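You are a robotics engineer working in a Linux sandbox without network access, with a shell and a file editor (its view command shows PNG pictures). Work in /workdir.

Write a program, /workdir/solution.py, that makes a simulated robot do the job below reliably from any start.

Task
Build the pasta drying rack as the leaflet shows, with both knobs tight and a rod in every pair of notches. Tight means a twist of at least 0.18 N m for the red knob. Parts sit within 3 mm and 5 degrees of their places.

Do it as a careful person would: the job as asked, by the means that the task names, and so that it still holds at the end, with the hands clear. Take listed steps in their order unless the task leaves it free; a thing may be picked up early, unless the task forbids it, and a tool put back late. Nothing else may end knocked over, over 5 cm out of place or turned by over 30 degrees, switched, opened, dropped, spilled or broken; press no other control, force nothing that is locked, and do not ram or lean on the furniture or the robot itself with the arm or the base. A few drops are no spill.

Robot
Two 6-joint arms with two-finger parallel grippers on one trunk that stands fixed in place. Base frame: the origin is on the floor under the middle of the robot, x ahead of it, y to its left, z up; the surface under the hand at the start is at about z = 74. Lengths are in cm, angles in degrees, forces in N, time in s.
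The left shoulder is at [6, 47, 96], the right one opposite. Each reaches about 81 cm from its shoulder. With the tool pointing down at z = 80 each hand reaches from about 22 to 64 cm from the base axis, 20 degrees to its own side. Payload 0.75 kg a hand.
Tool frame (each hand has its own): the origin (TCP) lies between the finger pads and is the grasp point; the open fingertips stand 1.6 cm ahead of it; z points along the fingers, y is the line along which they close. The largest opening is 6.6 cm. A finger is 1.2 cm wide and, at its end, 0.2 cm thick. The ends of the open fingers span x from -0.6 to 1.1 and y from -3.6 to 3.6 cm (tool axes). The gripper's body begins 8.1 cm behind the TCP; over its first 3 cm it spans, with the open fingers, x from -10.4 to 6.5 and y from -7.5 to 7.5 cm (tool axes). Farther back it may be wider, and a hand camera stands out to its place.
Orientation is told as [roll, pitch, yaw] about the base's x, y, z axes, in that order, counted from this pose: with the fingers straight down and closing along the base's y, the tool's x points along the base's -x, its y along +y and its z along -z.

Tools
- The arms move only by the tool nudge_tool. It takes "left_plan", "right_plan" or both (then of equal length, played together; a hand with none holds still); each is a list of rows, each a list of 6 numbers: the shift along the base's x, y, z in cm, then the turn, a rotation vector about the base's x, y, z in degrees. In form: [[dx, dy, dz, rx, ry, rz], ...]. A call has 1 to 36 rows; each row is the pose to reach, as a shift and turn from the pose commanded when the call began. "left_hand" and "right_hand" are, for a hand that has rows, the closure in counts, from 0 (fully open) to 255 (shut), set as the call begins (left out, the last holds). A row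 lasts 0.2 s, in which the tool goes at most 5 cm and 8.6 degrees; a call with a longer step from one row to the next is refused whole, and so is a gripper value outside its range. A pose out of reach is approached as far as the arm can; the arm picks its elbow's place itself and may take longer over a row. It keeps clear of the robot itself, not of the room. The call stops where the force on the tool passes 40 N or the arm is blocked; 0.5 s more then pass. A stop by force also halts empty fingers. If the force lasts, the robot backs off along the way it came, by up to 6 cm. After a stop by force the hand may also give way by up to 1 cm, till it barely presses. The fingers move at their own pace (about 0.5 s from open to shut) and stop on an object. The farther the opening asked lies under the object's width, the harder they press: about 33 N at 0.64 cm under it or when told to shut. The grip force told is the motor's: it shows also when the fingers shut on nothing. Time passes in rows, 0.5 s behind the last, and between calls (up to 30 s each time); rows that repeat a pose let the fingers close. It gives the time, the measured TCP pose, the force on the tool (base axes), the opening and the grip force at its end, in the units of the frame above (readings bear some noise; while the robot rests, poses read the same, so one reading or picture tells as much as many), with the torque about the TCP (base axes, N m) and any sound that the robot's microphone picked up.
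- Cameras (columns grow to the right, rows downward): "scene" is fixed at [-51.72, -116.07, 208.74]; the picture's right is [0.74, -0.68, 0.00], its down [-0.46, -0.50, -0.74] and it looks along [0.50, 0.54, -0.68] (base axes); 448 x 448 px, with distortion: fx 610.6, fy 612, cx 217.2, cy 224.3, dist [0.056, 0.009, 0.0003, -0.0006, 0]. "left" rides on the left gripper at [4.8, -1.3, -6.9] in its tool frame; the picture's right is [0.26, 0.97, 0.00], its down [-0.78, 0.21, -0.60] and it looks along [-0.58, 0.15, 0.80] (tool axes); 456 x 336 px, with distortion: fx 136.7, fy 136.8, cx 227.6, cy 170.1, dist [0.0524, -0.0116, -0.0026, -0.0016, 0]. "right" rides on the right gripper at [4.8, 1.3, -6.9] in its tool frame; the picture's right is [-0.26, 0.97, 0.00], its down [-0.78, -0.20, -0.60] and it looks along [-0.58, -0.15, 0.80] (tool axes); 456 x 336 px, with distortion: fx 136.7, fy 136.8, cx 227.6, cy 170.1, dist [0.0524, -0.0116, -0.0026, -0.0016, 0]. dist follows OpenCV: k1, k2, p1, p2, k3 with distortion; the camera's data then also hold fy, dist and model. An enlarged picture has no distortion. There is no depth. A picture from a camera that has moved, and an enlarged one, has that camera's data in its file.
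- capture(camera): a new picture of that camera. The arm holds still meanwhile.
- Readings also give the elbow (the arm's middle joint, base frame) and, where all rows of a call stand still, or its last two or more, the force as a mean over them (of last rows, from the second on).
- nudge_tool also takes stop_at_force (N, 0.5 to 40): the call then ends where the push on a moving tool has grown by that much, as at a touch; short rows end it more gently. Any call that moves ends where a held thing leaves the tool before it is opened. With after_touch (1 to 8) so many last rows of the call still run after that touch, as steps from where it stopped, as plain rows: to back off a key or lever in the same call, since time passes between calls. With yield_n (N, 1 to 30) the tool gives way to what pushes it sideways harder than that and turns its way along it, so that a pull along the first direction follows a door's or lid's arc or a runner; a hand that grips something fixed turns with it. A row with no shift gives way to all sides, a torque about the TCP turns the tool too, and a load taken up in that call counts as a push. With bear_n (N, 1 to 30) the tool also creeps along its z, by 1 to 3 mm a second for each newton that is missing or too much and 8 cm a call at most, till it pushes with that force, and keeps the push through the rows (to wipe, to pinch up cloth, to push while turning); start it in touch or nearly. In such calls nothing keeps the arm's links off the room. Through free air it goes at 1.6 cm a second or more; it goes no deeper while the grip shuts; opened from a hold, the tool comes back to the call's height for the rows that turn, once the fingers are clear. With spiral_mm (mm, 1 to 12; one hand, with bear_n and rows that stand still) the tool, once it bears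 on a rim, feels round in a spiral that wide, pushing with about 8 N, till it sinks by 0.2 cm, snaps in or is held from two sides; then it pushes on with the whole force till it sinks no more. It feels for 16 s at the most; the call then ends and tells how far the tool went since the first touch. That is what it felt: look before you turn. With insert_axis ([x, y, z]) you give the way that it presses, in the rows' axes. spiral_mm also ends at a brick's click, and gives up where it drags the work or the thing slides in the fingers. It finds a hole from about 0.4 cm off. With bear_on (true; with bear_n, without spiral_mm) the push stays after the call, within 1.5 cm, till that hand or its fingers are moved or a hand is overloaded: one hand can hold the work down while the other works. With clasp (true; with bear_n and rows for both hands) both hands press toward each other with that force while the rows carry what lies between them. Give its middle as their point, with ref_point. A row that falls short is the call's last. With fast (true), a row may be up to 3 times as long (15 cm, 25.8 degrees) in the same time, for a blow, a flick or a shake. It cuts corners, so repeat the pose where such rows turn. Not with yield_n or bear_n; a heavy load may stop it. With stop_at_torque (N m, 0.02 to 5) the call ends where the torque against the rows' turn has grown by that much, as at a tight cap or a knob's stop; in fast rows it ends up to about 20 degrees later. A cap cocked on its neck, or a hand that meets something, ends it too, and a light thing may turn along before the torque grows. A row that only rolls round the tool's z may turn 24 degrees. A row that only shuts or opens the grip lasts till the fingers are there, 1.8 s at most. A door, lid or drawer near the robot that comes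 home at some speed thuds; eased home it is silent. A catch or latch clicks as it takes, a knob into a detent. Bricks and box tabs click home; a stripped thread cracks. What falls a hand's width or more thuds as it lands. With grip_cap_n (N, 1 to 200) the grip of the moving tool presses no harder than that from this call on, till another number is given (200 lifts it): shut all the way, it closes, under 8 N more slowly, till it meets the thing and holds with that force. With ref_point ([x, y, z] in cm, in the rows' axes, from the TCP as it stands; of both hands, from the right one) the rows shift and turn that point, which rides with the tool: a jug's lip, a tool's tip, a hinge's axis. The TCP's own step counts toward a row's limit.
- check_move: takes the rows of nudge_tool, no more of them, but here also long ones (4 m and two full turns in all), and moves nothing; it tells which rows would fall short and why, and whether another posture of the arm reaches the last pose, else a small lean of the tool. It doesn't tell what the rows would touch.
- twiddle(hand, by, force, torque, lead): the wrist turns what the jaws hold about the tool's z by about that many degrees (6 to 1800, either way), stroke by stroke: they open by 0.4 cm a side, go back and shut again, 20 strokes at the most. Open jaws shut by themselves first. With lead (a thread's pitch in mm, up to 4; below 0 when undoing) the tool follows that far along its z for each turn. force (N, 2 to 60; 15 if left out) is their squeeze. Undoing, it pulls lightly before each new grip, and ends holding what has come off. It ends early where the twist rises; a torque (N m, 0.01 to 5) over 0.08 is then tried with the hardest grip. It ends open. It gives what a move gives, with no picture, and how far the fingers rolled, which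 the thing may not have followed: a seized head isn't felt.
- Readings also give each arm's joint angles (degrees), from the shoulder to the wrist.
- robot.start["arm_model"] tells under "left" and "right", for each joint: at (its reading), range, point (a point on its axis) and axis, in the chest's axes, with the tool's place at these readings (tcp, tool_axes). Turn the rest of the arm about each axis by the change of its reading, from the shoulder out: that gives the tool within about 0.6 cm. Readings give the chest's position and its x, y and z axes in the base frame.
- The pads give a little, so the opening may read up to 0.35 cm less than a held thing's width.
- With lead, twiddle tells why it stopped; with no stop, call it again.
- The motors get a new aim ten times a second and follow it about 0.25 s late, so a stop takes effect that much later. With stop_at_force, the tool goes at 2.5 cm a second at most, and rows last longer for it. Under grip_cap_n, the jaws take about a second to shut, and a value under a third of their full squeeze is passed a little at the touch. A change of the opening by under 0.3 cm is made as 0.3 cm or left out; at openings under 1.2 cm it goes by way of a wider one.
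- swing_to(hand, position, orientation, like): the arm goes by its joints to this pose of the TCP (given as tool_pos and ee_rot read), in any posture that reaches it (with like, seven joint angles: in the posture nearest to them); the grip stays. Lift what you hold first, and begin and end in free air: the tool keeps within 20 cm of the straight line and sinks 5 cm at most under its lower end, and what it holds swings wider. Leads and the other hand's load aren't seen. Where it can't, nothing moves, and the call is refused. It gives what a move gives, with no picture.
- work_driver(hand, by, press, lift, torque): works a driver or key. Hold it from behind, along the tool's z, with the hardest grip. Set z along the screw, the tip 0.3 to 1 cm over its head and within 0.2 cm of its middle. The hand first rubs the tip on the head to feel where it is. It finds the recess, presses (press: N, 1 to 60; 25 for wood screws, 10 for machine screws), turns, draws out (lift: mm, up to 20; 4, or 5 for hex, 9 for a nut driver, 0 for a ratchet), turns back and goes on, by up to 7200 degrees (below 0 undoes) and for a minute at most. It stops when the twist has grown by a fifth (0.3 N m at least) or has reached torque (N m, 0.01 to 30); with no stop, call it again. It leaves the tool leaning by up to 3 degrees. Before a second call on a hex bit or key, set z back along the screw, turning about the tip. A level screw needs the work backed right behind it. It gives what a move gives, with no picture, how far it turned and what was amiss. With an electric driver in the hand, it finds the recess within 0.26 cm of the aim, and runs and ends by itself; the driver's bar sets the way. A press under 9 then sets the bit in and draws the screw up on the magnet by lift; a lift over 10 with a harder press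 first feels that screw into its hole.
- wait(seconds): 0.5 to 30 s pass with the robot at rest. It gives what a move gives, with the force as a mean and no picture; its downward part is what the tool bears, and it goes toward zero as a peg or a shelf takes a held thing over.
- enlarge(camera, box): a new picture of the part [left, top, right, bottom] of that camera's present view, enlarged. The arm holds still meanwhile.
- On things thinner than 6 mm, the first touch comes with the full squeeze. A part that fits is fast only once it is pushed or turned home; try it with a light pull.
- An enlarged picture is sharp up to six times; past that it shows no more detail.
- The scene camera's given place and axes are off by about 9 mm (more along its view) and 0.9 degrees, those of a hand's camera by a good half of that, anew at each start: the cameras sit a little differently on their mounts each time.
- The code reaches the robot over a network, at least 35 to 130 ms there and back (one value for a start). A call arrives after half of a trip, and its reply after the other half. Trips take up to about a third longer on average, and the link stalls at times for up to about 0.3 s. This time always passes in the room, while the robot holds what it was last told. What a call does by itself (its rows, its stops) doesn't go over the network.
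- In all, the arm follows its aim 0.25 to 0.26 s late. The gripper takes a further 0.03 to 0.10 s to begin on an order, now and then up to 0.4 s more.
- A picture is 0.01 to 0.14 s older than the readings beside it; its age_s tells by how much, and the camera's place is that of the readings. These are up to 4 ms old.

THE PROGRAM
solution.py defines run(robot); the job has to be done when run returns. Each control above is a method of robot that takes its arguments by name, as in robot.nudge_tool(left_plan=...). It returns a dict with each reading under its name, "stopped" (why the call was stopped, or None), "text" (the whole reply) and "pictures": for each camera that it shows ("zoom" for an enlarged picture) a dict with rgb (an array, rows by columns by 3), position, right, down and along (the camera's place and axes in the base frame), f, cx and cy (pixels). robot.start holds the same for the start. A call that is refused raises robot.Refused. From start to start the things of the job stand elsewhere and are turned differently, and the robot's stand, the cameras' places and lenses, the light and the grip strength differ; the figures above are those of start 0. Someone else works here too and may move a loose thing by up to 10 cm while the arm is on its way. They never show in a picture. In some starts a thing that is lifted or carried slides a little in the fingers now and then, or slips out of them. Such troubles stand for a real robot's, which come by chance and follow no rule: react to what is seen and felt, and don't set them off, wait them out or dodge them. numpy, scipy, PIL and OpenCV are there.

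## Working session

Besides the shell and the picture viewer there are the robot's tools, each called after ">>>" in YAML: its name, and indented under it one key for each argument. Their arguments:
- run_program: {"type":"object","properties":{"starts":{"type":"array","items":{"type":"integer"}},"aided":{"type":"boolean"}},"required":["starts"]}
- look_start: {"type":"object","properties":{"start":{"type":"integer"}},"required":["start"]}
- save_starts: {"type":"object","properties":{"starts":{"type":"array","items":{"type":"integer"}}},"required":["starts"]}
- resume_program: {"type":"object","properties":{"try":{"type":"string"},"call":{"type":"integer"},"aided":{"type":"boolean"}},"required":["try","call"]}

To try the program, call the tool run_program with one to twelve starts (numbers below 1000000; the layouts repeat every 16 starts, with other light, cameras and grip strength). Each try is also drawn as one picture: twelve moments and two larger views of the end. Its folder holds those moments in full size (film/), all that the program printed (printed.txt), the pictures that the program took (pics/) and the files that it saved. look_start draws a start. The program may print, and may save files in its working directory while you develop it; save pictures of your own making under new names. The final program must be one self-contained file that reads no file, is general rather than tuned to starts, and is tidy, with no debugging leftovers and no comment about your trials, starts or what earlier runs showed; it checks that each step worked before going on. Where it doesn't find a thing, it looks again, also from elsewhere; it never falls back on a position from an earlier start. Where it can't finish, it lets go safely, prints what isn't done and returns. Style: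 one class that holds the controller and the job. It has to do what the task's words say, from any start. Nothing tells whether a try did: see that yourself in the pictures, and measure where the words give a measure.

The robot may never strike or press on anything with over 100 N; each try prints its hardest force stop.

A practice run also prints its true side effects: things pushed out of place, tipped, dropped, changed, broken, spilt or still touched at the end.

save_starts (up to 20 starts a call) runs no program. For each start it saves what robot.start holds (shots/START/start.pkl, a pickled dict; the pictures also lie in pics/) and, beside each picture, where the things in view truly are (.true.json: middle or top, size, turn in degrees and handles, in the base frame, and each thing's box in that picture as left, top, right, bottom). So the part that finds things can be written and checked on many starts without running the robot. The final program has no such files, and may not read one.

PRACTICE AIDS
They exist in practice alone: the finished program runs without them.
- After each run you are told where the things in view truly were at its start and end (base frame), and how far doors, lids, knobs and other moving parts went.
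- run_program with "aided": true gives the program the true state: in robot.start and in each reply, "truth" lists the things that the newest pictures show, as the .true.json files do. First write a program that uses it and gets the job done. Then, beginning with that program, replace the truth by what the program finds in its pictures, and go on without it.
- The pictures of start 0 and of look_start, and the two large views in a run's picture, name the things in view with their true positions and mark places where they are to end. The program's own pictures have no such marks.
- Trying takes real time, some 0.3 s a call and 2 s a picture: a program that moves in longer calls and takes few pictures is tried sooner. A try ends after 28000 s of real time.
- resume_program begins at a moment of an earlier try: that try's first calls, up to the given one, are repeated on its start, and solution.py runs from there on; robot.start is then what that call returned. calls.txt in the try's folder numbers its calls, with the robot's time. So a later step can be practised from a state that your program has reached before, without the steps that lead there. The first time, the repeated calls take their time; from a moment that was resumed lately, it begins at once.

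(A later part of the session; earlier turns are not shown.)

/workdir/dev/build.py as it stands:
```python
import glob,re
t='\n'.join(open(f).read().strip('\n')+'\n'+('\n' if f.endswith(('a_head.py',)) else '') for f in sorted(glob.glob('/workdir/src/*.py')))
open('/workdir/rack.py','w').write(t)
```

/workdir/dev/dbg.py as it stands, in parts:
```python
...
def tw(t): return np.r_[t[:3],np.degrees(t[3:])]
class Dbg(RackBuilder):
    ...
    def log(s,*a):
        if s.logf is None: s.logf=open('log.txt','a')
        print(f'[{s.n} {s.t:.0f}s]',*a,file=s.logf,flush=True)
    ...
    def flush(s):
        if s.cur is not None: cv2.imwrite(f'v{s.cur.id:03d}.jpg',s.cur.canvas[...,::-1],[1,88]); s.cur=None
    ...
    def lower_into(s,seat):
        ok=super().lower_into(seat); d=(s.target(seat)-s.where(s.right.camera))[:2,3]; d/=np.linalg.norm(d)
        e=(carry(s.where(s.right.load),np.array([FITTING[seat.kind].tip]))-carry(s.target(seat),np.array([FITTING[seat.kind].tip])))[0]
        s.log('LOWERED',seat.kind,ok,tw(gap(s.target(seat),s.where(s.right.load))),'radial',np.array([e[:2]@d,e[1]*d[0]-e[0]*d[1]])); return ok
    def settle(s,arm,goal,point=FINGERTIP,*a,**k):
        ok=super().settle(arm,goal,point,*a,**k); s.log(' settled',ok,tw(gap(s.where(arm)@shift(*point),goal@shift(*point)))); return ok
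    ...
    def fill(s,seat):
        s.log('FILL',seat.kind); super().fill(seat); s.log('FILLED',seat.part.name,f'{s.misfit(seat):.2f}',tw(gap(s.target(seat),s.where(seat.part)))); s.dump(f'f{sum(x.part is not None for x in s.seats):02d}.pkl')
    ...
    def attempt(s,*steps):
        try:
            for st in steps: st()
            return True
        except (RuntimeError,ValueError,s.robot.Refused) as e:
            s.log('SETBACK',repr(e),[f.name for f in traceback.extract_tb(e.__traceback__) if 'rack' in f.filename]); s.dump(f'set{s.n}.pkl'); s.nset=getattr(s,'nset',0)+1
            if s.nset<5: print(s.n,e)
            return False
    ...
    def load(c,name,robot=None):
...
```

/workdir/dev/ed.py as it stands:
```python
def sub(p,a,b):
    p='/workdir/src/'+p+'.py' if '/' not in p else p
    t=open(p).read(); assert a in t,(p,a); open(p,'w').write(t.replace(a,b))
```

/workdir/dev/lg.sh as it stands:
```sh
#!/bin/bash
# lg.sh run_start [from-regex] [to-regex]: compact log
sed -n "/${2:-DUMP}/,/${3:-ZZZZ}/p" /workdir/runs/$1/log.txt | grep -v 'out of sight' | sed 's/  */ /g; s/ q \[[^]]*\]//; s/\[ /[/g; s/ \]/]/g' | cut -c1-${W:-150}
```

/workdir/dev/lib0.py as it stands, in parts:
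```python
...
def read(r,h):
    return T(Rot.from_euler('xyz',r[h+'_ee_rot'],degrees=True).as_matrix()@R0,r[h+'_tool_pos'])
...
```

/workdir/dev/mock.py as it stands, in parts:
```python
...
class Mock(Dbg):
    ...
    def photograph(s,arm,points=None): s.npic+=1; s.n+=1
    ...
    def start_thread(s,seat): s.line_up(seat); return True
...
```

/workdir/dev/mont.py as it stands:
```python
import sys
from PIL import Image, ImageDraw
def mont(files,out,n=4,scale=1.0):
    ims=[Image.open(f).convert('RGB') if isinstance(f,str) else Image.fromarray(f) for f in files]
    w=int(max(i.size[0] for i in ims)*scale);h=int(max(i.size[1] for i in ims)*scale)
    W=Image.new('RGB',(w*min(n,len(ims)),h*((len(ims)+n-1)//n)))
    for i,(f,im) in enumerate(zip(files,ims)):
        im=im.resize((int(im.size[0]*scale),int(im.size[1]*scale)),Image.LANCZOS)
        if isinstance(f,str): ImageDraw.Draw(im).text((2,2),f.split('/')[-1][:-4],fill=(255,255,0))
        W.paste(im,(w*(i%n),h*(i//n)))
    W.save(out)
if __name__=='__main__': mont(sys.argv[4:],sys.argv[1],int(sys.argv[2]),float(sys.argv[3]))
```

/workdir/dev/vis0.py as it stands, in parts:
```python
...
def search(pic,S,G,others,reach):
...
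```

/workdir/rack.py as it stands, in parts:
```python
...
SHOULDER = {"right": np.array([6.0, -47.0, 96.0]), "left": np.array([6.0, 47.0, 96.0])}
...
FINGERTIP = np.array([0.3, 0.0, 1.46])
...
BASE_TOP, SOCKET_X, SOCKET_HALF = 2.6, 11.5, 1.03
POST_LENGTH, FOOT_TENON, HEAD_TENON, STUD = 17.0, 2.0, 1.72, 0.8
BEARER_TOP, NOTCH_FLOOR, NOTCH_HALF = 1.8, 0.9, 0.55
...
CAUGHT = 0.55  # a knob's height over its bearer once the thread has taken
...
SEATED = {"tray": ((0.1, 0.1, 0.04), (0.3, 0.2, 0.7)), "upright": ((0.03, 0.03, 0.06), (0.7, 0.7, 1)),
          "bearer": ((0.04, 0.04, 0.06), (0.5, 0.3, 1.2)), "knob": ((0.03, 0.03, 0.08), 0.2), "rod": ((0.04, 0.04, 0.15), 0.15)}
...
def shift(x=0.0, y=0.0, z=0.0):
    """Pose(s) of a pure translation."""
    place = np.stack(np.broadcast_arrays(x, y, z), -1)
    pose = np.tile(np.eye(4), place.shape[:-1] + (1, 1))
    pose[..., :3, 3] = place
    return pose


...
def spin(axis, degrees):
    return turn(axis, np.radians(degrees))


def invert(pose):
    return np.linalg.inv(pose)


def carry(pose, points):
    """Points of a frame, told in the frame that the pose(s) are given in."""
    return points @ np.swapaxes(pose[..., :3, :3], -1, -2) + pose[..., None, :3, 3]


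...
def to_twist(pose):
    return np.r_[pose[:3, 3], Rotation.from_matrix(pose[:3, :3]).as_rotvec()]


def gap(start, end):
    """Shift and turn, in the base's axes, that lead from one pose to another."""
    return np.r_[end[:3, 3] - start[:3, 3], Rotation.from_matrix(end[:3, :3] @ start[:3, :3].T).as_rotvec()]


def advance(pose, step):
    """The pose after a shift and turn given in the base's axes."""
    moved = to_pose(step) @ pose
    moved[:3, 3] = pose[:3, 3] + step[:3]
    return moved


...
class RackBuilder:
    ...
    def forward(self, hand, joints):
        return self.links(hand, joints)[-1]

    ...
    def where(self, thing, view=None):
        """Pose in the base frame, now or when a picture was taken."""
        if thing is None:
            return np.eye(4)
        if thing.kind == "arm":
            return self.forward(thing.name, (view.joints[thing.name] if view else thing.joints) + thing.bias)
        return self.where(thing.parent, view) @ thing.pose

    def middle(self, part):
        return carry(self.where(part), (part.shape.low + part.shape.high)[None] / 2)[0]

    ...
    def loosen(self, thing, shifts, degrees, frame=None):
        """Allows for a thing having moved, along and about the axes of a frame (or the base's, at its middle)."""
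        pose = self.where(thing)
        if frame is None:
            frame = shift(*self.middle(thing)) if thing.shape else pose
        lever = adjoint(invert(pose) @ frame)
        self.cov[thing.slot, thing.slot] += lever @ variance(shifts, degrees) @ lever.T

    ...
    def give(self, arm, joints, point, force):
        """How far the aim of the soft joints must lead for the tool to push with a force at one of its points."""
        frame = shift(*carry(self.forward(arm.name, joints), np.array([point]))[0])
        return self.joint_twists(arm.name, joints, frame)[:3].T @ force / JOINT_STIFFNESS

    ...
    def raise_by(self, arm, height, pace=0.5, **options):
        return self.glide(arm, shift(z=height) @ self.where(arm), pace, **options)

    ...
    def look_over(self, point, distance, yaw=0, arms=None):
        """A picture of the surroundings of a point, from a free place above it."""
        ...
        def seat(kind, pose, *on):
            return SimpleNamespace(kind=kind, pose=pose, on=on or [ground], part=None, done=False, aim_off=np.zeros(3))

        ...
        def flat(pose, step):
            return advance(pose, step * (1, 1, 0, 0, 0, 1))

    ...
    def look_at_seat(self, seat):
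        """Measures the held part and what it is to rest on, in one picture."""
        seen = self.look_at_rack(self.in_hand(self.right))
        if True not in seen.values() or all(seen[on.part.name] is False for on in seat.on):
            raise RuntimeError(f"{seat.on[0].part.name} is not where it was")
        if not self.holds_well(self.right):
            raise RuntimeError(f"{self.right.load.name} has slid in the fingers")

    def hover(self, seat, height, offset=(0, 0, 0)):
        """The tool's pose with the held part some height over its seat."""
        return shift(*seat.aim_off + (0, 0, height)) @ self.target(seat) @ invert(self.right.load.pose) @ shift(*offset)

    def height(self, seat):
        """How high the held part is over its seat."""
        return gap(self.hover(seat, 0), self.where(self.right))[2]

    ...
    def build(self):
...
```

```bash
cd /workdir; ls runs/040_start51 | grep -v '^v[0-9]' | head -40; W=140 dev/lg.sh 040_start51 'THREAD True' 'FILLED knob' | grep -E 'rolled|regrip|WRUNG|base 1|v [0-9]+ (knob|bearer)' | sed -n '30,110p'
```

```text
calls.txt
f00.pkl
f01.pkl
f02.pkl
f03.pkl
f04.pkl
f05.pkl
f06.pkl
f07.pkl
f08.pkl
f09.pkl
f10.pkl
f11.pkl
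f12.pkl
f13.pkl
f14.pkl
f15.pkl
film
film.png
log.txt
pics
printed.txt
set133.pkl
set83.pkl
set845.pkl
solution.py
stock.pkl
stock106.pkl
stock159.pkl
stock871.pkl
views.pkl
[343 455s] regrip 0.21
[344 460s] rolled True 160 twist 0.05 o 2.88 z 97.47
[346 465s] rolled True -160 twist -0.01 o 3.98 z 97.61
[347 465s] v 102 base 1 OK q=0.86/0.52 n=100 d [0.01 -0.03 -0.01 0. -0.01 0.34]
[347 465s] v 102 bearer 1 OK q=0.58/0.39 n=89 d [0.01 0.02 0.01 0.06 0.01 0.01]
[347 465s] v 102 knob 1 OK q=0.76/0.50 n=78 d [-0.03 0.01 -0.06 0.02 0.11 0.]
[348 468s] regrip 0.13
[349 473s] rolled True 159 twist 0.05 o 2.88 z 97.6
[351 478s] rolled True -159 twist -0.02 o 3.96 z 97.6
[352 478s] v 103 base 1 OK q=0.86/0.52 n=96 d [0.02 -0.02 -0.01 -0.01 -0.01 0.08]
[352 478s] v 103 bearer 1 OK q=0.59/0.40 n=88 d [-0.02 -0. -0. 0.06 0.06 -0.24]
[352 478s] v 103 knob 1 OK q=0.76/0.49 n=79 d [-0.02 0.01 -0.07 -0.01 0.14 0.]
[354 481s] regrip 0.04
[356 485s] rolled False -63 twist 0.01 o 2.88 z 97.61
[358 487s] rolled True -159 twist -0.02 o 3.98 z 97.63
[359 487s] v 104 base 1 OK q=0.75/0.52 n=112 d [0.02 0.05 -0.01 0.03 -0.03 -0.15]
[359 487s] v 104 bearer 1 OK q=0.51/0.36 n=90 d [-0.03 0.09 0. -0.01 -0.02 1.26]
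[359 487s] v 104 knob 1 OK q=0.80/0.50 n=72 d [-0.02 0.07 -0.02 -0.09 0.1 0.01]
[361 491s] regrip -0.01
[362 492s] rolled True -157 twist 0.18 o 2.9 z 97.46
[363 492s] rolled True -154 twist 0.17 o 2.9 z 97.46
[364 493s] rolled True -150 twist 0.17 o 2.9 z 97.46
[365 494s] rolled True -147 twist 0.2 o 2.88 z 97.45
[366 495s] rolled True -143 twist 0.17 o 2.88 z 97.44
[366 495s] WRUNG 0.16 friction 0.04 grip 22.0
[368 497s] rolled True -160 twist -0.04 o 3.96 z 97.45
[369 497s] v 105 base 1 OK q=0.83/0.52 n=97 d [0.03 0.02 -0.02 0.01 -0.04 -0.09]
[369 497s] v 105 bearer 1 OK q=0.57/0.32 n=88 d [-0. -0.03 -0.02 0.06 0.08 -1.16]
[369 497s] v 105 knob 1 OK q=0.78/0.50 n=75 d [-0.03 -0.04 0.03 0.03 0.07 -0.]
[372 501s] regrip -0.02
[373 502s] rolled True -157 twist 0.22 o 2.9 z 97.36
[374 503s] rolled True -154 twist 0.19 o 2.9 z 97.35
[375 504s] rolled True -150 twist 0.15 o 2.9 z 97.34
[376 504s] rolled True -147 twist 0.17 o 2.9 z 97.35
[377 505s] rolled True -143 twist 0.16 o 2.88 z 97.34
[377 505s] WRUNG 0.17 friction 0.04 grip 22.1
[379 507s] rolled True -159 twist -0.04 o 3.96 z 97.34
[380 507s] v 106 base 1 OK q=0.81/0.52 n=89 d [0.02 0.03 -0.01 0.02 -0.02 -0.07]
[380 507s] v 106 bearer 1 OK q=0.59/0.40 n=92 d [0. -0.03 -0. 0.04 0.05 -0.27]
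[380 507s] v 106 knob 1 OK q=0.79/0.50 n=75 d [-0.02 -0.01 0.04 0.03 0.11 0.]
[382 511s] regrip -0.02
[383 512s] rolled True -157 twist 0.22 o 2.9 z 97.37
[384 512s] rolled True -154 twist 0.16 o 2.9 z 97.37
[385 513s] rolled True -150 twist 0.18 o 2.9 z 97.38
[386 514s] rolled True -147 twist 0.19 o 2.9 z 97.38
[387 515s] rolled True -143 twist 0.21 o 2.88 z 97.37
[387 515s] WRUNG 0.18 friction 0.04 grip 22.0
[389 516s] rolled True -159 twist -0.01 o 3.98 z 97.37
[390 516s] v 107 base 1 OK q=0.85/0.52 n=98 d [0.03 -0.03 -0.02 -0.03 -0.04 0.07]
[390 516s] v 107 bearer 1 OK q=0.59/0.40 n=88 d [-0. -0.01 -0.01 0.04 0.03 -0.05]
[390 516s] v 107 knob 1 OK q=0.75/0.49 n=80 d [-0.02 -0. 0.04 -0.02 0.12 0.]
[391 519s] regrip -0.02
[392 520s] rolled True -158 twist 0.21 o 2.9 z 97.39
[393 520s] rolled True -154 twist 0.13 o 2.9 z 97.39
[394 521s] rolled True -151 twist 0.16 o 2.9 z 97.39
[395 522s] rolled True -147 twist 0.17 o 2.9 z 97.4
[396 523s] rolled True -144 twist 0.08 o 2.88 z 97.4
[396 523s] WRUNG 0.16 friction 0.04 grip 22.4
[398 525s] rolled True -159 twist -0.01 o 3.98 z 97.39
[399 525s] v 108 base 1 OK q=0.78/0.52 n=105 d [0.01 0.04 -0.01 0.03 -0.02 -0.1]
[399 525s] v 108 bearer 1 OK q=0.61/0.44 n=95 d [-0. 0. 0. 0.04 -0.01 -0.]
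[399 525s] v 108 knob 1 OK q=0.76/0.49 n=78 d [-0.02 -0. 0.05 -0.01 0. 0.]
[400 527s] regrip -0.02
[401 528s] rolled True -158 twist 0.19 o 2.9 z 97.4
[402 528s] rolled True -154 twist 0.2 o 2.93 z 97.4
[403 529s] rolled True -151 twist 0.17 o 2.9 z 97.41
[404 530s] rolled True -147 twist 0.18 o 2.9 z 97.41
[405 531s] rolled True -143 twist 0.14 o 2.88 z 97.41
[405 531s] WRUNG 0.16 friction 0.04 grip 22.2
[407 533s] rolled True -159 twist -0.03 o 3.98 z 97.4
[408 533s] v 109 base 1 OK q=0.86/0.52 n=94 d [0.03 -0.01 -0.01 -0.01 -0.03 0.08]
[408 533s] v 109 bearer 1 OK q=0.61/0.41 n=89 d [0. -0.01 0.01 0.03 0.01 -0.09]
[408 533s] v 109 knob 1 OK q=0.76/0.50 n=78 d [-0.02 0.01 0.05 0.02 0.04 0.]
[409 536s] regrip -0.01
[410 537s] rolled True -158 twist 0.22 o 2.9 z 97.39
[411 538s] rolled True -154 twist 0.19 o 2.9 z 97.39
[412 538s] rolled True -151 twist 0.19 o 2.9 z 97.38
[413 539s] rolled True -147 twist 0.19 o 2.9 z 97.38
[414 540s] rolled True -143 twist 0.13 o 2.88 z 97.37
[414 540s] WRUNG 0.17 friction 0.04 grip 21.7
[416 542s] rolled True -159 twist 0.03 o 3.98 z 97.37
```

```bash
cd /workdir; for d in runs/036_* runs/038_* runs/040_*; do [ -f $d/log.txt ] && python3 - $d <<'EOF'
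import sys,re
L=open(sys.argv[1]+'/log.txt').read().split('\n')
seq=[];out=[];back=None;fr=[]
for l in L:
    m=re.search(r'rolled (\w+) (\S+) twist (\S+) o (\S+) z (\S+)',l)
    if m:
        o=float(m[4])
        if o>3.5: seq=[];back=float(m[3])
        else: seq.append((float(m[3]),o,float(m[5]),int(m[2])))
    m=re.search(r'WRUNG (\S+) friction (\S+)(?: grip (\S+))?',l)
    if m and float(m[1])>0.08: out.append('  '+' '.join('%.2f'%s[0] for s in seq)+f' | o {seq[-1][1]} z {seq[-1][2]} fr {m[2]} g {m[3]}')
    if 'FILLED knob' in l: out.append('  --')
if sys.argv[1][-2:] in ('36','38','39','45','47','48','52','53','55','51'):
    print(sys.argv[1][5:]); k=0
    for o in out:
        k=0 if o=='  --' else k+1
        if k<4: print(o)
EOF
done
```

```text
036_start36
  0.17 0.32 0.38 | o 2.86 z 97.47 fr 0.05 g 28.9
  --
  0.07 0.23 0.26 0.15 0.19 | o 2.86 z 97.71 fr 0.04 g 29.2
  0.22 0.19 0.17 0.19 0.23 | o 2.86 z 97.49 fr 0.04 g 29.0
  0.23 0.22 0.21 0.18 0.24 | o 2.86 z 97.52 fr 0.04 g 29.1
  --
036_start38
  0.02 0.23 0.31 0.35 | o 2.9 z 97.47 fr 0.04 g 30.2
  --
  0.00 0.20 0.09 0.17 0.29 | o 2.84 z 97.6 fr 0.04 g 30.4
  0.23 0.17 0.08 0.11 0.23 | o 2.87 z 97.43 fr 0.04 g 29.6
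  0.27 0.15 0.08 0.12 0.24 | o 2.87 z 97.41 fr 0.04 g 30.2
  --
036_start39
  0.04 0.25 0.16 0.18 0.23 | o 2.88 z 97.48 fr 0.02 g 21.6
  0.31 0.21 0.16 0.19 0.20 | o 2.91 z 97.47 fr 0.02 g 22.1
  0.23 0.21 0.18 0.20 0.15 | o 2.88 z 97.2 fr 0.02 g 22.0
  --
  0.05 0.26 0.24 0.23 0.16 | o 2.91 z 97.4 fr 0.04 g 22.3
  0.26 0.35 | o 2.85 z 97.44 fr 0.04 g 22.3
  --
038_start45
  0.04 0.25 0.31 0.35 | o 2.85 z 97.54 fr 0.04 g 33.2
  --
  0.06 0.21 0.20 0.23 0.21 | o 2.85 z 97.5 fr 0.04 g 33.2
  0.20 0.17 0.19 0.25 0.19 | o 2.85 z 97.56 fr 0.04 g 32.9
  0.21 0.19 0.21 0.24 0.20 | o 2.85 z 97.6 fr 0.04 g 33.1
  --
040_start47
  0.18 0.26 0.29 0.24 0.19 | o 2.9 z 97.71 fr 0.04 g 21.7
  0.28 0.38 | o 2.88 z 97.49 fr 0.04 g 22.2
  --
  0.17 0.32 | o 2.86 z 97.49 fr 0.02 g 21.3
  --
040_start48
  0.06 0.27 0.28 0.28 0.31 | o 2.89 z 97.33 fr 0.03 g 33.1
  0.31 0.39 | o 2.89 z 97.38 fr 0.03 g 33.1
  --
  0.09 0.38 | o 2.86 z 97.49 fr 0.04 g 32.7
  --
040_start51
  0.18 0.17 0.17 0.20 0.17 | o 2.88 z 97.44 fr 0.04 g 22.0
  0.22 0.19 0.15 0.17 0.16 | o 2.88 z 97.34 fr 0.04 g 22.1
  0.22 0.16 0.18 0.19 0.21 | o 2.88 z 97.37 fr 0.04 g 22.0
  --
  0.06 0.19 0.22 0.13 0.23 | o 2.88 z 97.09 fr 0.03 g 21.6
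  0.16 0.19 0.21 0.13 0.23 | o 2.88 z 97.07 fr 0.03 g 22.2
  0.16 0.19 0.19 0.13 0.19 | o 2.88 z 97.09 fr 0.03 g 21.5
  --
040_start52
  0.04 0.35 | o 2.86 z 97.3 fr 0.04 g 21.1
  --
  0.03 0.23 0.14 0.18 0.23 | o 2.88 z 97.48 fr 0.02 g 20.9
  0.20 0.21 0.20 0.19 0.23 | o 2.88 z 97.5 fr 0.02 g 20.9
  0.18 0.15 0.20 0.21 0.20 | o 2.88 z 97.51 fr 0.02 g 21.2
  --
040_start53
  0.04 0.28 0.22 0.17 0.18 | o 2.89 z 97.53 fr 0.03 g 20.9
  0.27 0.24 0.21 0.17 0.14 | o 2.89 z 97.54 fr 0.03 g 20.7
  0.25 0.29 0.25 0.18 0.12 | o 2.89 z 97.24 fr 0.03 g 21.3
  --
  0.11 0.18 0.20 0.25 0.21 | o 2.87 z 97.64 fr 0.04 g 21.0
  0.24 0.19 0.22 0.25 0.17 | o 2.88 z 97.3 fr 0.04 g 21.3
  0.23 0.15 0.21 0.17 0.14 | o 2.89 z 97.47 fr 0.04 g 20.7
  --
040_start55
  0.11 0.26 0.20 0.12 0.08 | o 2.88 z 97.46 fr 0.04 g 23.3
  0.23 0.22 0.19 0.15 0.15 | o 2.88 z 97.5 fr 0.04 g 23.3
  0.24 0.24 0.20 0.14 0.11 | o 2.88 z 97.5 fr 0.04 g 22.9
  --
  0.05 0.25 0.20 0.17 0.18 | o 2.9 z 97.65 fr 0.04 g 22.6
  0.31 0.35 | o 2.88 z 97.68 fr 0.04 g 22.7
  --
```

```bash
cd /workdir; python3 - <<'EOF'
import re,cv2,numpy as np
L=open('runs/040_start51/log.txt').read()
ids=re.findall(r' v (\d+) knob 1 OK',L); print(ids)
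ims=[cv2.imread(f'runs/040_start51/v{int(i):03d}.jpg') for i in (ids[1],ids[2],'105')]
cv2.imwrite('/tmp/m.png',cv2.resize(np.hstack(ims),None,fx=1.1,fy=1.1))
EOF
ls runs/040_start51/pics | head -5; grep -rn -i 'knob' shots/1000/pics/*right*.true.json | head -3 | cut -c1-600
```

```text
['10', '8', '7', '88', '89', '90', '91', '92', '93', '94', '95', '96', '97', '98', '99', '100', '101', '102', '103', '104', '105', '106', '107', '108', '109', '110', '111', '112', '113', '114', '115', '116', '220', '221', '232', '233']
000_left.json
000_left.png
000_right.json
000_right.png
000_scene.json
1:{"time_s": 0.0, "things": [{"name": "rack base", "centre": [62.4, -9.7, 75.5], "size": [28.0, 13.0, 3.1], "yaw": 85.0, "tilt": 0, "foot_top_z": [74.0, 77.1], "box": [204, 177, 279, 218]}, {"name": "flour tray", "centre": [57.1, -53.3, 74.9], "size": [18.0, 10.0, 1.8], "yaw": 93.0, "tilt": 0, "foot_top_z": [74.0, 75.8], "box": [117, 201, 149, 230]}, {"name": "square upright", "centre": [55.0, -30.3, 75.3], "size": [2.6, 2.6, 21.5], "yaw": -100.0, "tilt": 90, "foot_top_z": [74.0, 76.6], "box": [177, 175, 196, 218]}, {"name": "notched bearer", "centre": [33.0, -22.5, 74.9], "size": [25.8, 2.6, 
```

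View /tmp/m.png

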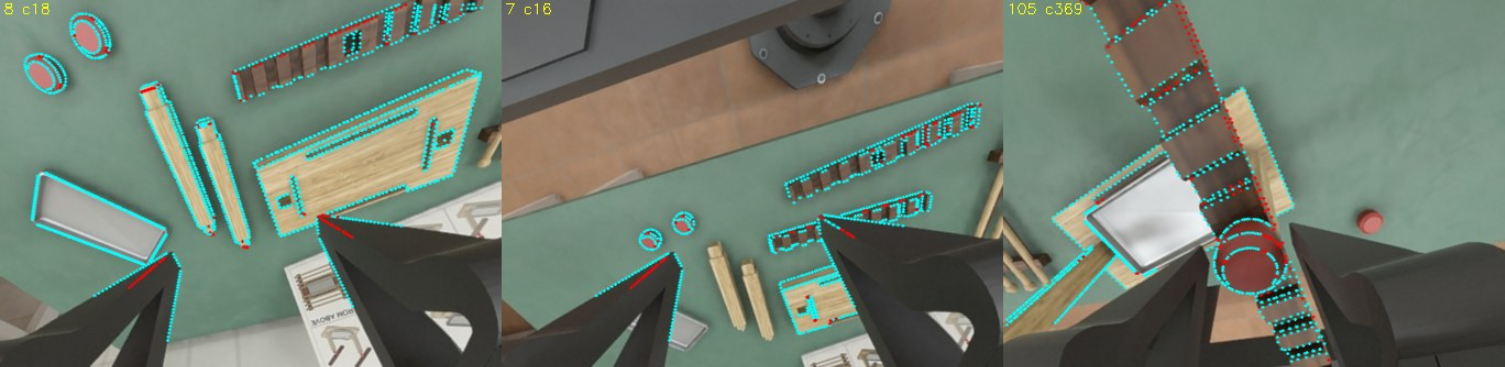

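```bash
cd /workdir/dev; python3 - <<'EOF'
from ed import sub
sub('a_head', '''# Fitting: the leading point; its height over the seat where it is just clear, where the close fit begins and where it is
# let go; how well to aim; where to look from; how hard to press; how far the part may have slid in the fingers; and the
# points by which its seat is judged.
FITTING = {kind: SimpleNamespace(**dict(zip("tip clear entry last play degrees view force slide marks".split(), values)))
           for kind, *values in (
    ("tray", (0, 0, 0), 0.6, 0.6, -0.1, 0.12, 0.8, (0, 0, -2), 2, (2.5, 15), [(7, 4, 0), (-7, 4, 0), (0, -4, 0)]),
    ("upright", (0, 0, -FOOT_TENON), FOOT_TENON, FOOT_TENON, -0.1, 0.08, 0.7, (0, 0, -3), 10, (2.5, 12), [(0, 0, 0), (0, 0, 5)]),
    ("bearer", (0, 0, 0), BEARER_TOP + STUD, HEAD_TENON, -0.1, 0.08, 0.7, (0, 4, 0), 10, (1, 12), [(5, 0, 0), (-5, 0, 0)]),
    ("knob", (0, 0, 0), STUD, STUD, CAUGHT, 0.06, 1.0, (-2.5, 0, 0), 4, (0.4, 5), [(0, 0, 0), (0, 0, 2)]),
    ("rod", (0, 0, 0), 1.0, 1.0, 0.15, 0.13, 0.45, (0, 0, -1), 0, (3, 15), [(0, 0, SOCKET_X), (0, 0, -SOCKET_X)]))}
# How much farther from the robot each try aims: from the side a socket looks too near, and a tray can land on a rail.
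BEYOND = {"upright": (0.17, 0.0, 0.38, 0.17), "tray": (-0.08, -0.28, 0.15, -0.4)}
''', '''# Fitting: the leading point; its height over the seat where it is just clear, where the close fit begins and where it is
# let go; how well to aim; where to look from; and how hard to press.
FITTING = {kind: SimpleNamespace(**dict(zip("tip clear entry last play degrees view force".split(), values)))
           for kind, *values in (
    ("upright", (0, 0, -FOOT_TENON), FOOT_TENON, FOOT_TENON, -0.1, 0.08, 0.7, (0, 0, -3), 10),
    ("bearer", (0, 0, 0), BEARER_TOP + STUD, HEAD_TENON, -0.1, 0.08, 0.7, (0, 4, 0), 10),
    ("knob", (0, 0, 0), STUD, STUD, CAUGHT, 0.06, 1.0, (-2.5, 0, 0), 4),
    ("rod", (0, 0, 0), 1.0, 1.0, 0.15, 0.13, 0.45, (0, 0, -1), 0))}
# How much farther from the camera each try aims, since a socket looks too near from the side.
BEYOND = {"upright": (0.17, 0.0, 0.38, 0.17)}
# How far, and by how many degrees, a part may have slid in the fingers and still be fitted.
SLID = {"tray": (2.5, 15), "upright": (2.5, 12), "bearer": (1, 12), "knob": (0.4, 5), "rod": (3, 15)}
# The points by which a part's seat is judged.
MARKS = {"tray": [(9, 0, 0), (-9, 0, 0), (0, 5, 0), (0, -5, 0)], "upright": [(0, 0, 0), (0, 0, 5)], "bearer": [(5, 0, 0), (-5, 0, 0)],
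         "knob": [(0, 0, 0), (0, 0, 2)], "rod": [(0, 0, SOCKET_X), (0, 0, -SOCKET_X)]}
''')
sub('a_head','''SEATED = {"tray": ((0.1, 0.1, 0.04), (0.3, 0.2, 0.7)),''','''SEATED = {"tray": ((0.2, 0.2, 0.1), (1.5, 0.8, 0.7)),''')
sub('i_grasp','FITTING[arm.load.kind].slide','SLID[arm.load.kind]')
sub('k_job','''        """How far a seat's part is from its place."""
        marks = np.array(FITTING[seat.kind].marks)
        return np.linalg.norm(carry(self.where(seat.part), marks) - carry(self.target(seat), marks), axis=1).max()
''','''        """How far a seat's part is from its place. A raised edge of the tray counts more: it rides on a rail."""
        marks = np.array(MARKS[seat.kind])
        misses = carry(self.where(seat.part), marks) - carry(self.target(seat), marks)
        return max(np.linalg.norm(misses, axis=1).max(), 2.5 * misses[:, 2].max() * (seat.kind == "tray"))
''')
sub('k_job','''    def fit_part(self, seat):
        """Puts the part in the right hand into its seat."""
        arm, part, way = self.right, self.right.load, FITTING[seat.kind]
''','''    def insert(self, seat, beyond):
        """One try at getting the held part into its seat, aimed so much farther from the camera. Tells whether it went in."""
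        arm, way = self.right, FITTING[seat.kind]
        away = (self.target(seat) - self.where(arm.camera))[:3, 3] * (1, 1, 0)
        seat.aim_off = beyond * away / np.linalg.norm(away)
        views = [self.hover(seat, way.clear + 1.2, np.multiply(way.view, (1, side, 1))) for side in (1, -1)]
        self.glide(arm, min(views, key=lambda pose: np.linalg.norm(pose[:3, 3] - SHOULDER["right"])))
        self.look_at_seat(seat)
        if self.start_thread(seat) if seat.kind == "knob" else self.lower_into(seat):
            return True
        self.raise_by(arm, way.clear + 1.2 - self.height(seat))
        return False

    def slip_in(self, seat):
        """Sets the tray down on the corner next to the fingers, draws that corner up against the rails, and lays the tray flat."""
        arm, tray = self.right, self.right.load
        sides = np.sign(invert(tray.pose)[:2, 3])
        corner = shift(*sides * (9, 5))

        def held(short, height, tilt=1):
            lean = spin("x", -3.5 * tilt * sides[1]) @ spin("y", 2 * tilt * sides[0])
            return self.target(seat) @ corner @ shift(*-sides * short, height) @ lean @ invert(tray.pose @ corner)

        self.glide(arm, held((0.7, 3), 2))
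        self.look_at_seat(seat)
        self.settle(arm, held(0.7, 0.9), (tray.pose @ corner)[:3, 3], (0.15, 0.15, 0.25))
        self.glide(arm, held(0.7, 0), 0.25, free=False)
        lead = self.give(arm, arm.joints, FINGERTIP, self.target(seat)[:3, :2] @ sides * 1.3)
        lead = gap(self.where(arm), self.forward(arm.name, arm.joints + arm.bias + lead))
        for goal in (held(-0.35, 0), held(-0.35, -0.1, 0)):
            self.glide(arm, advance(goal, lead), 0.12, free=False)
        self.glide(arm, self.where(arm), free=False)
        self.loosen(self.base, (0.3, 0.3, 0), (0, 0, 1))

    def fit_part(self, seat):
        """Puts the part in the right hand into its seat."""
        arm, part = self.right, self.right.load
''')
sub('k_job','''        for beyond in BEYOND.get(seat.kind, np.zeros(4)):
            target = self.target(seat)
            away = (target - self.where(arm.camera))[:3, 3] * (1, 1, 0)
            if seat.kind == "tray":
                away = target[:3, 1] * np.copysign(1, target[0, 1])
            seat.aim_off = beyond * away / np.linalg.norm(away)
            views = [self.hover(seat, way.clear + 1.2, np.multiply(way.view, (1, side, 1))) for side in (1, -1)]
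            self.glide(arm, min(views, key=lambda pose: np.linalg.norm(pose[:3, 3] - SHOULDER["right"])))
            self.look_at_seat(seat)
            if self.start_thread(seat) if seat.kind == "knob" else self.lower_into(seat):
                break
            self.raise_by(arm, way.clear + 1.2 - self.height(seat))
        else:
            raise RuntimeError(f"{part.name} does not go in")
''','''        if seat.kind == "tray":
            self.slip_in(seat)
        elif not any(self.insert(seat, beyond) for beyond in BEYOND.get(seat.kind, np.zeros(4))):
            raise RuntimeError(f"{part.name} does not go in")
''')
sub('k_job','''            view = self.photograph(self.right)
            self.loosen(seat.part, *SEATED[seat.kind], self.where(seat.part))
''','''            view = self.look_over(self.middle(seat.part), 11) if seat.kind == "tray" else self.photograph(self.right)
            self.loosen(seat.part, *SEATED[seat.kind], self.where(seat.part))
''')
EOF
python3 build.py
cat >> dbg.py <<'EOF'
    def slip_in(s,seat):
        s.log('SLIP'); g=s.glide
        def glide(arm,goal,*a,**k):
            ok=g(arm,goal,*a,**k)
            sides=np.sign(invert(arm.load.pose)[:2,3]); e=to_twist(invert(s.target(seat)@shift(*sides*(9,5)))@s.where(arm.load)@shift(*sides*(9,5)))
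            s.log('CORNER short',-e[:2]*sides,'h %.2f'%e[2],'rot',np.degrees(e[3:])); return ok
        s.glide=glide
        try: super().slip_in(seat)
        finally: del s.glide
    def misfit(s,seat):
        if seat.kind=='tray': s.log('TRAY',tw(to_twist(invert(s.target(seat))@s.where(seat.part))),'h',carry(invert(s.target(seat))@s.where(seat.part),np.array(MARKS['tray']))[:,2])
        return super().misfit(seat)
EOF
python3 mock.py 027_start17 036_start38 2>&1 | tail; cat wrap.py; for s in 47 49 50 52 54 55 57 58; do grep -h "DUMP f00" ../runs/040_start$s/log.txt | head -1; done
```

```text
027_start17 ok cpu 15s sim 510s calls 499 pics 162 grasps 28 lays 4 slides 1
036_start38 ok cpu 11s sim 496s calls 502 pics 164 grasps 28 lays 4 slides 1
import sys; sys.path.insert(0,'/workdir/dev')
from dbg import *
def run(robot):
    b=Dbg(robot)
    try: b.build()
    except Exception: b.log(traceback.format_exc()); print('EXC')
    b.flush()
[87 111s] DUMP f00.pkl call 87
[92 113s] DUMP f00.pkl call 92
[105 125s] DUMP f00.pkl call 105
[73 99s] DUMP f00.pkl call 73
[110 135s] DUMP f00.pkl call 110
[72 97s] DUMP f00.pkl call 72
[94 126s] DUMP f00.pkl call 94
[76 94s] DUMP f00.pkl call 76
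```

```bash
cd /workdir; cat >> dev/dbg.py <<'EOF'
def auto(robot,pattern):
    import glob
    q=np.radians(np.delete(robot.start['right_joint angles'],2))
    def d(f): return np.abs(pickle.load(open(f,'rb'))['right'].joints-q).max()
    f=min(glob.glob('/workdir/runs/'+pattern),key=d); print('from',f[14:])
    return Dbg.load(f,robot)
EOF
cat > solution.py <<'EOF'
import sys; sys.path.insert(0,'/workdir/dev')
from dbg import *
def run(robot):
    b=auto(robot,'040_*/f00.pkl')
    try: b.attempt(lambda: b.fill(b.seats[0]))
    except Exception: b.log(traceback.format_exc()); print('EXC')
    b.flush()
EOF
```

```text
(no output)
```

>>> resume_program:
  try: "040_start55"
  call: 72

```text
start 55: the program ran to its end; ended at 135 s after 23 calls; force stops 0; side effects: none; picture: runs/041_start55/film.png
truly, at the start (base frame, cm): rack base middle [52.7, -20.5, 75.5], turned -99.0 degrees; flour tray middle [64.0, -67.7, 74.9], turned 13.0 degrees; square upright middle [52.6, -40.2, 75.3], turned -98.0 degrees; notched bearer middle [31.9, -11.8, 74.9], turned -94.0 degrees; square upright middle [45.8, -49.4, 75.3], turned -80.0 degrees; notched bearer middle [39.5, -18.9, 74.9], turned -90.0 degrees; drying rod middle [52.2, 34.7, 74.7], turned -8.0 degrees; drying rod middle [47.9, 19.3, 75.6], turned 8.0 degrees; drying rod middle [48.4, 16.1, 75.6], turned 8.0 degrees; drying rod middle [48.8, 12.9, 75.6], turned 8.0 degrees; drying rod middle [49.2, 9.8, 75.6], turned 8.0 degrees; drying rod middle [49.6, 6.6, 75.6], turned 8.0 degrees; drying rod middle [50.1, 3.4, 75.6], turned 8.0 degrees; drying rod middle [50.5, 0.2, 75.6], turned 8.0 degrees; red knob middle [37.5, -57.5, 75.1], turned 11.0 degrees; red knob middle [35.2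, -36.3, 75.1], turned 7.0 degrees
truly, at the end (base frame, cm): rack base middle [48.6, -27.7, 75.5], turned -84.0 degrees; flour tray middle [48.8, -27.8, 77.5], turned -84.0 degrees; square upright middle [33.9, -73.0, 75.3], turned 1.0 degrees; notched bearer middle [31.9, -11.8, 74.9], turned -94.0 degrees; square upright middle [45.8, -49.4, 75.3], turned -80.0 degrees; notched bearer middle [44.1, -68.2, 74.9], turned -104.0 degrees; drying rod middle [52.2, 34.7, 74.7], turned -8.0 degrees; drying rod middle [47.9, 19.3, 75.6], turned 8.0 degrees; drying rod middle [48.4, 16.1, 75.6], turned 8.0 degrees; drying rod middle [48.8, 12.9, 75.6], turned 8.0 degrees; drying rod middle [49.2, 9.8, 75.6], turned 8.0 degrees; drying rod middle [49.6, 6.6, 75.6], turned 8.0 degrees; drying rod middle [50.1, 3.4, 75.6], turned 8.0 degrees; drying rod middle [50.5, 0.2, 75.6], turned 8.0 degrees; red knob middle [37.5, -57.5, 75.1], turned 11.0 degrees; red knob middle [35.2, -36.3, 75.1], turned 7.0 degrees
from 040_start55/f00.pkl
```

>>> resume_program:
  try: "040_start54"
  call: 110

```text
start 54: the program ran to its end; ended at 141 s after 4 calls; force stops 0; side effects: none; picture: runs/042_start54/film.png
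truly, at the start (base frame, cm): rack base middle [44.4, 4.7, 75.5], turned -77.0 degrees; flour tray middle [54.9, -38.9, 74.9], turned 107.0 degrees; square upright middle [38.0, -15.7, 75.3], turned -81.0 degrees; notched bearer middle [23.3, 7.3, 74.9], turned -97.0 degrees; square upright middle [34.9, -23.8, 75.3], turned -96.0 degrees; notched bearer middle [30.6, 3.6, 74.9], turned -95.0 degrees; drying rod middle [47.2, 49.1, 75.6], turned -14.0 degrees; drying rod middle [46.4, 46.0, 75.6], turned -14.0 degrees; drying rod middle [45.6, 42.9, 75.6], turned -14.0 degrees; drying rod middle [44.9, 39.8, 75.6], turned -14.0 degrees; drying rod middle [44.1, 36.7, 75.6], turned -14.0 degrees; drying rod middle [43.4, 33.6, 75.6], turned -14.0 degrees; drying rod middle [42.6, 30.5, 75.6], turned -14.0 degrees; drying rod middle [41.8, 27.4, 75.6], turned -14.0 degrees; red knob middle [23.4, -10.4, 75.1], turned 8.0 degrees; red knob middle [27.7, -32.5, 75.1], turned 135.0 degrees
truly, at the end (base frame, cm): rack base middle [43.7, -21.6, 75.5], turned -76.0 degrees; flour tray middle [46.6, -50.4, 74.9], turned 104.0 degrees; square upright middle [33.0, -27.8, 75.3], turned -165.0 degrees; notched bearer middle [23.3, 7.3, 74.9], turned -97.0 degrees; square upright middle [38.1, -59.1, 75.3], turned -166.0 degrees; notched bearer middle [30.6, 3.6, 74.9], turned -95.0 degrees; drying rod middle [47.2, 49.1, 75.6], turned -14.0 degrees; drying rod middle [46.4, 46.0, 75.6], turned -14.0 degrees; drying rod middle [45.6, 42.9, 75.6], turned -14.0 degrees; drying rod middle [44.9, 39.8, 75.6], turned -14.0 degrees; drying rod middle [44.1, 36.7, 75.6], turned -14.0 degrees; drying rod middle [43.4, 33.6, 75.6], turned -14.0 degrees; drying rod middle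 [42.6, 30.5, 75.6], turned -14.0 degrees; drying rod middle [41.8, 27.4, 75.6], turned -14.0 degrees; red knob middle [31.2, -59.5, 75.1], turned -22.0 degrees; red knob middle [27.7, -32.5, 75.1], turned 135.0 degrees
from 040_start49/f00.pkl
96 tray 1 is not where it was
```

>>> resume_program:
  try: "040_start57"
  call: 94

```text
start 57: the program ran to its end; ended at 132 s after 4 calls; force stops 1, the hardest at 47 N; side effects: none; picture: runs/043_start57/film.png
truly, at the start (base frame, cm): rack base middle [41.0, -2.1, 75.5], turned -92.0 degrees; flour tray middle [66.5, -40.6, 74.9], turned -130.0 degrees; square upright middle [43.3, -21.8, 75.3], turned -89.0 degrees; notched bearer middle [24.3, 1.7, 74.9], turned -97.0 degrees; square upright middle [38.2, -28.6, 75.3], turned -84.0 degrees; notched bearer middle [30.8, -1.0, 74.9], turned -90.0 degrees; drying rod middle [37.7, 42.7, 75.6], turned -6.0 degrees; drying rod middle [34.8, 49.3, 74.7], turned 175.0 degrees; drying rod middle [37.0, 36.3, 75.6], turned -6.0 degrees; drying rod middle [36.7, 33.2, 75.6], turned -6.0 degrees; drying rod middle [36.3, 30.0, 75.6], turned -6.0 degrees; drying rod middle [36.0, 26.8, 75.6], turned -6.0 degrees; drying rod middle [35.7, 23.6, 75.6], turned -6.0 degrees; drying rod middle [35.3, 20.4, 75.6], turned -6.0 degrees; red knob middle [24.2, -37.8, 75.1], turned 158.0 degrees; red knob middle [45.2, -48.0, 75.1], turned -121.0 degrees
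truly, at the end (base frame, cm): rack base middle [43.1, -18.8, 75.5], turned -78.0 degrees; flour tray middle [66.5, -40.6, 74.9], turned -130.0 degrees; square upright middle [46.0, -56.1, 75.3], turned -89.0 degrees; notched bearer middle [24.3, 1.7, 74.9], turned -97.0 degrees; square upright middle [43.2, -63.8, 75.3], turned -89.0 degrees; notched bearer middle [47.7, -39.8, 74.9], turned 31.0 degrees; drying rod middle [37.7, 42.7, 75.6], turned -6.0 degrees; drying rod middle [34.8, 49.3, 74.7], turned 175.0 degrees; drying rod middle [37.0, 36.3, 75.6], turned -6.0 degrees; drying rod middle [36.7, 33.2, 75.6], turned -6.0 degrees; drying rod middle [36.3, 30.0, 75.6], turned -6.0 degrees; drying rod middle [36.0, 26.8, 75.6], turned -6.0 degrees; drying rod middle [35.7, 23.6, 75.6], turned -6.0 degrees; drying rod middle [35.3, 20.4, 75.6], turned -6.0 degrees; red knob middle [24.2, -37.8, 75.1], turned 158.0 degrees; red knob middle [45.2, -48.0, 75.1], turned -121.0 degrees
from 040_start49/f00.pkl
96 tray 1 is not where it was
```

```bash
cd /workdir; W=200 dev/lg.sh 041_start55 'SLIP'; python3 - <<'EOF'
import re
p='/workdir/dev/dbg.py'; s=open(p).read()
s=s.replace("""    q=np.radians(np.delete(robot.start['right_joint angles'],2))
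    def d(f): return np.abs(pickle.load(open(f,'rb'))['right'].joints-q).max()
    f=min(glob.glob('/workdir/runs/'+pattern),key=d); print('from',f[14:])
""","""    q=np.radians(np.delete(robot.start['right_joint angles'],2))
    def d(f):
        x=pickle.load(open(f,'rb')); return np.abs(x['right'].joints-q).max()+0.01*abs(x['t']-robot.start['time'])
    f=min(glob.glob('/workdir/runs/'+pattern),key=d); assert d(f)<0.03,'no matching state'
""")
open(p,'w').write(s)
EOF
cat > dev/upto.py <<'EOF'
import sys; sys.path.insert(0,'/workdir/dev')
from dbg import *
class Stop(BaseException): pass
class Upto(Dbg):
    def fill(s,seat):
        if seat.kind=='upright': raise Stop()
        super().fill(seat)
def run(robot):
    b=Upto(robot)
    try: b.build()
    except Stop: pass
    except Exception: b.log(traceback.format_exc()); print('EXC')
    b.flush()
EOF
cp dev/upto.py solution.py; ls runs/041_start55/*.jpg;  python3 dev/mont.py /tmp/m.png 2 1.0 $(ls runs/041_start55/v*.jpg | tail -2)
```

```text
[82 120s] SLIP
[83 121s] drive right 4 1.3s at [49.68 -29.91 80.58] miss [0. -0.08 0.24 0.26 -0.37 -0.29] F [9.9, 6.2, -4.6] o 0.23
[83 121s] CORNER short [0.77 2.98] h 1.78 rot [3.89 -1.76 0.21]
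[84 121s] v 31 tray 1 OK q=0.85/0.50 n=120 d [-0.1 -0.03 0.05 -0.1 0.82 0.07]
[84 121s] v 31 base 1 OK q=0.85/0.50 n=80 d [0.13 -0.08 0.04 -0.02 0.1 0.01]
[85 122s] drive right 2 1.5s at [51.93 -29.66 79.9] miss [0.07 0.03 -0.25 0.09 -0.07 0.24] F [-9.5, -5.8, 0.9] o 0.23
[85 122s] CORNER short [0.67 0.8] h 1.16 rot [3.57 -1.93 -0.3]
[86 123s] drive right 1 0.9s at [52.11 -29.48 79.88] miss [-0.12 -0.11 0. -0.24 0.14 -0.01] F [3.9, 1.2, -1.4] o 0.23
[87 124s] drive right 1 0.8s at [51.98 -29.65 79.71] miss [0.02 0.03 -0.06 0.09 -0.02 -0.07] F [2.0, 1.2, 0.9] o 0.23
[87 124s] CORNER short [0.67 0.72] h 0.97 rot [3.53 -1.91 0.01]
[87 124s] settled True [0.02 0.03 -0.07 0.09 -0.02 -0.07]
[88 125s] drive right 1 1.1s at [52. -29.73 78.71] miss [-0. 0.1 0.04 0.13 -0.03 -0.05] F [0.4, -0.2, 2.3] o 0.25
[88 125s] CORNER short [0.59 0.7] h -0.02 rot [3.54 -1.87 -0.01]
[89 127s] drive right 3 2.0s at [53.26 -30.69 78.77] miss [0.62 -1.26 0.17 -0.38 -0.57 -0.82] F [-13.2, -2.6, 0.8] o 0.23
[89 127s] CORNER short [-0.5 -0.56] h 0.14 rot [3.21 -0.86 0.66]
[90 129s] drive right 2 1.9s at [53.26 -30.71 78.55] miss [0.48 -1.18 0.08 -0.46 -0.53 -0.74] F [7.1, 8.7, -0.6] o 0.23
[90 129s] CORNER short [-0.59 -0.68] h 0.12 rot [-0.34 1.04 0.67]
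[91 130s] drive right 1 0.9s at [53.25 -30.67 78.54] miss [0.01 -0.04 0.01 -0.01 0.1 0.09] F [-1.5, -1.0, 1.2] o 0.23
[91 130s] CORNER short [-0.55 -0.67] h 0.11 rot [-0.44 1.04 0.58]
[93 132s] drive right 5 1.5s at [53. -28.72 83.76] miss [0.11 0.11 0.43 0.25 -0.66 -0.32] F [-0.1, 0.0, -4.8] o 1.33
[94 135s] drive right 10 2.8s at [50.28 -26.29 88.75] miss [-0.07 -0.08 -0.26 0.1 0.37 0.09] F [10.7, 5.6, -0.8] o 6.6
[95 135s] v 32 base 1 OK q=0.64/0.30 n=150 d [-0.49 -0.44 -0.05 0.06 0.16 0.16]
[95 135s] v 32 tray 1 OK q=0.85/0.79 n=426 d [-0.13 -0.17 -0.23 0.77 0.1 0.05]
[95 135s] v 32 tray 1 OK q=0.85/0.79 n=425 d [-0.01 -0.01 -0.12 0.32 0.13 -0.01]
[95 135s] TRAY [-0.11 -0.15 -0.15 0.59 0.24 0.04] h [-0.18 -0.11 -0.09 -0.2]
[95 135s] TRAY [-0.11 -0.15 -0.15 0.59 0.24 0.04] h [-0.18 -0.11 -0.09 -0.2]
[95 135s] FILLED tray 1 0.27 [0.16 -0.1 -0.15 -0.29 0.57 0.04]
[95 135s] DUMP f01.pkl call 95
runs/041_start55/v028.jpg
runs/041_start55/v029.jpg
runs/041_start55/v030.jpg
runs/041_start55/v031.jpg
runs/041_start55/v032.jpg
```

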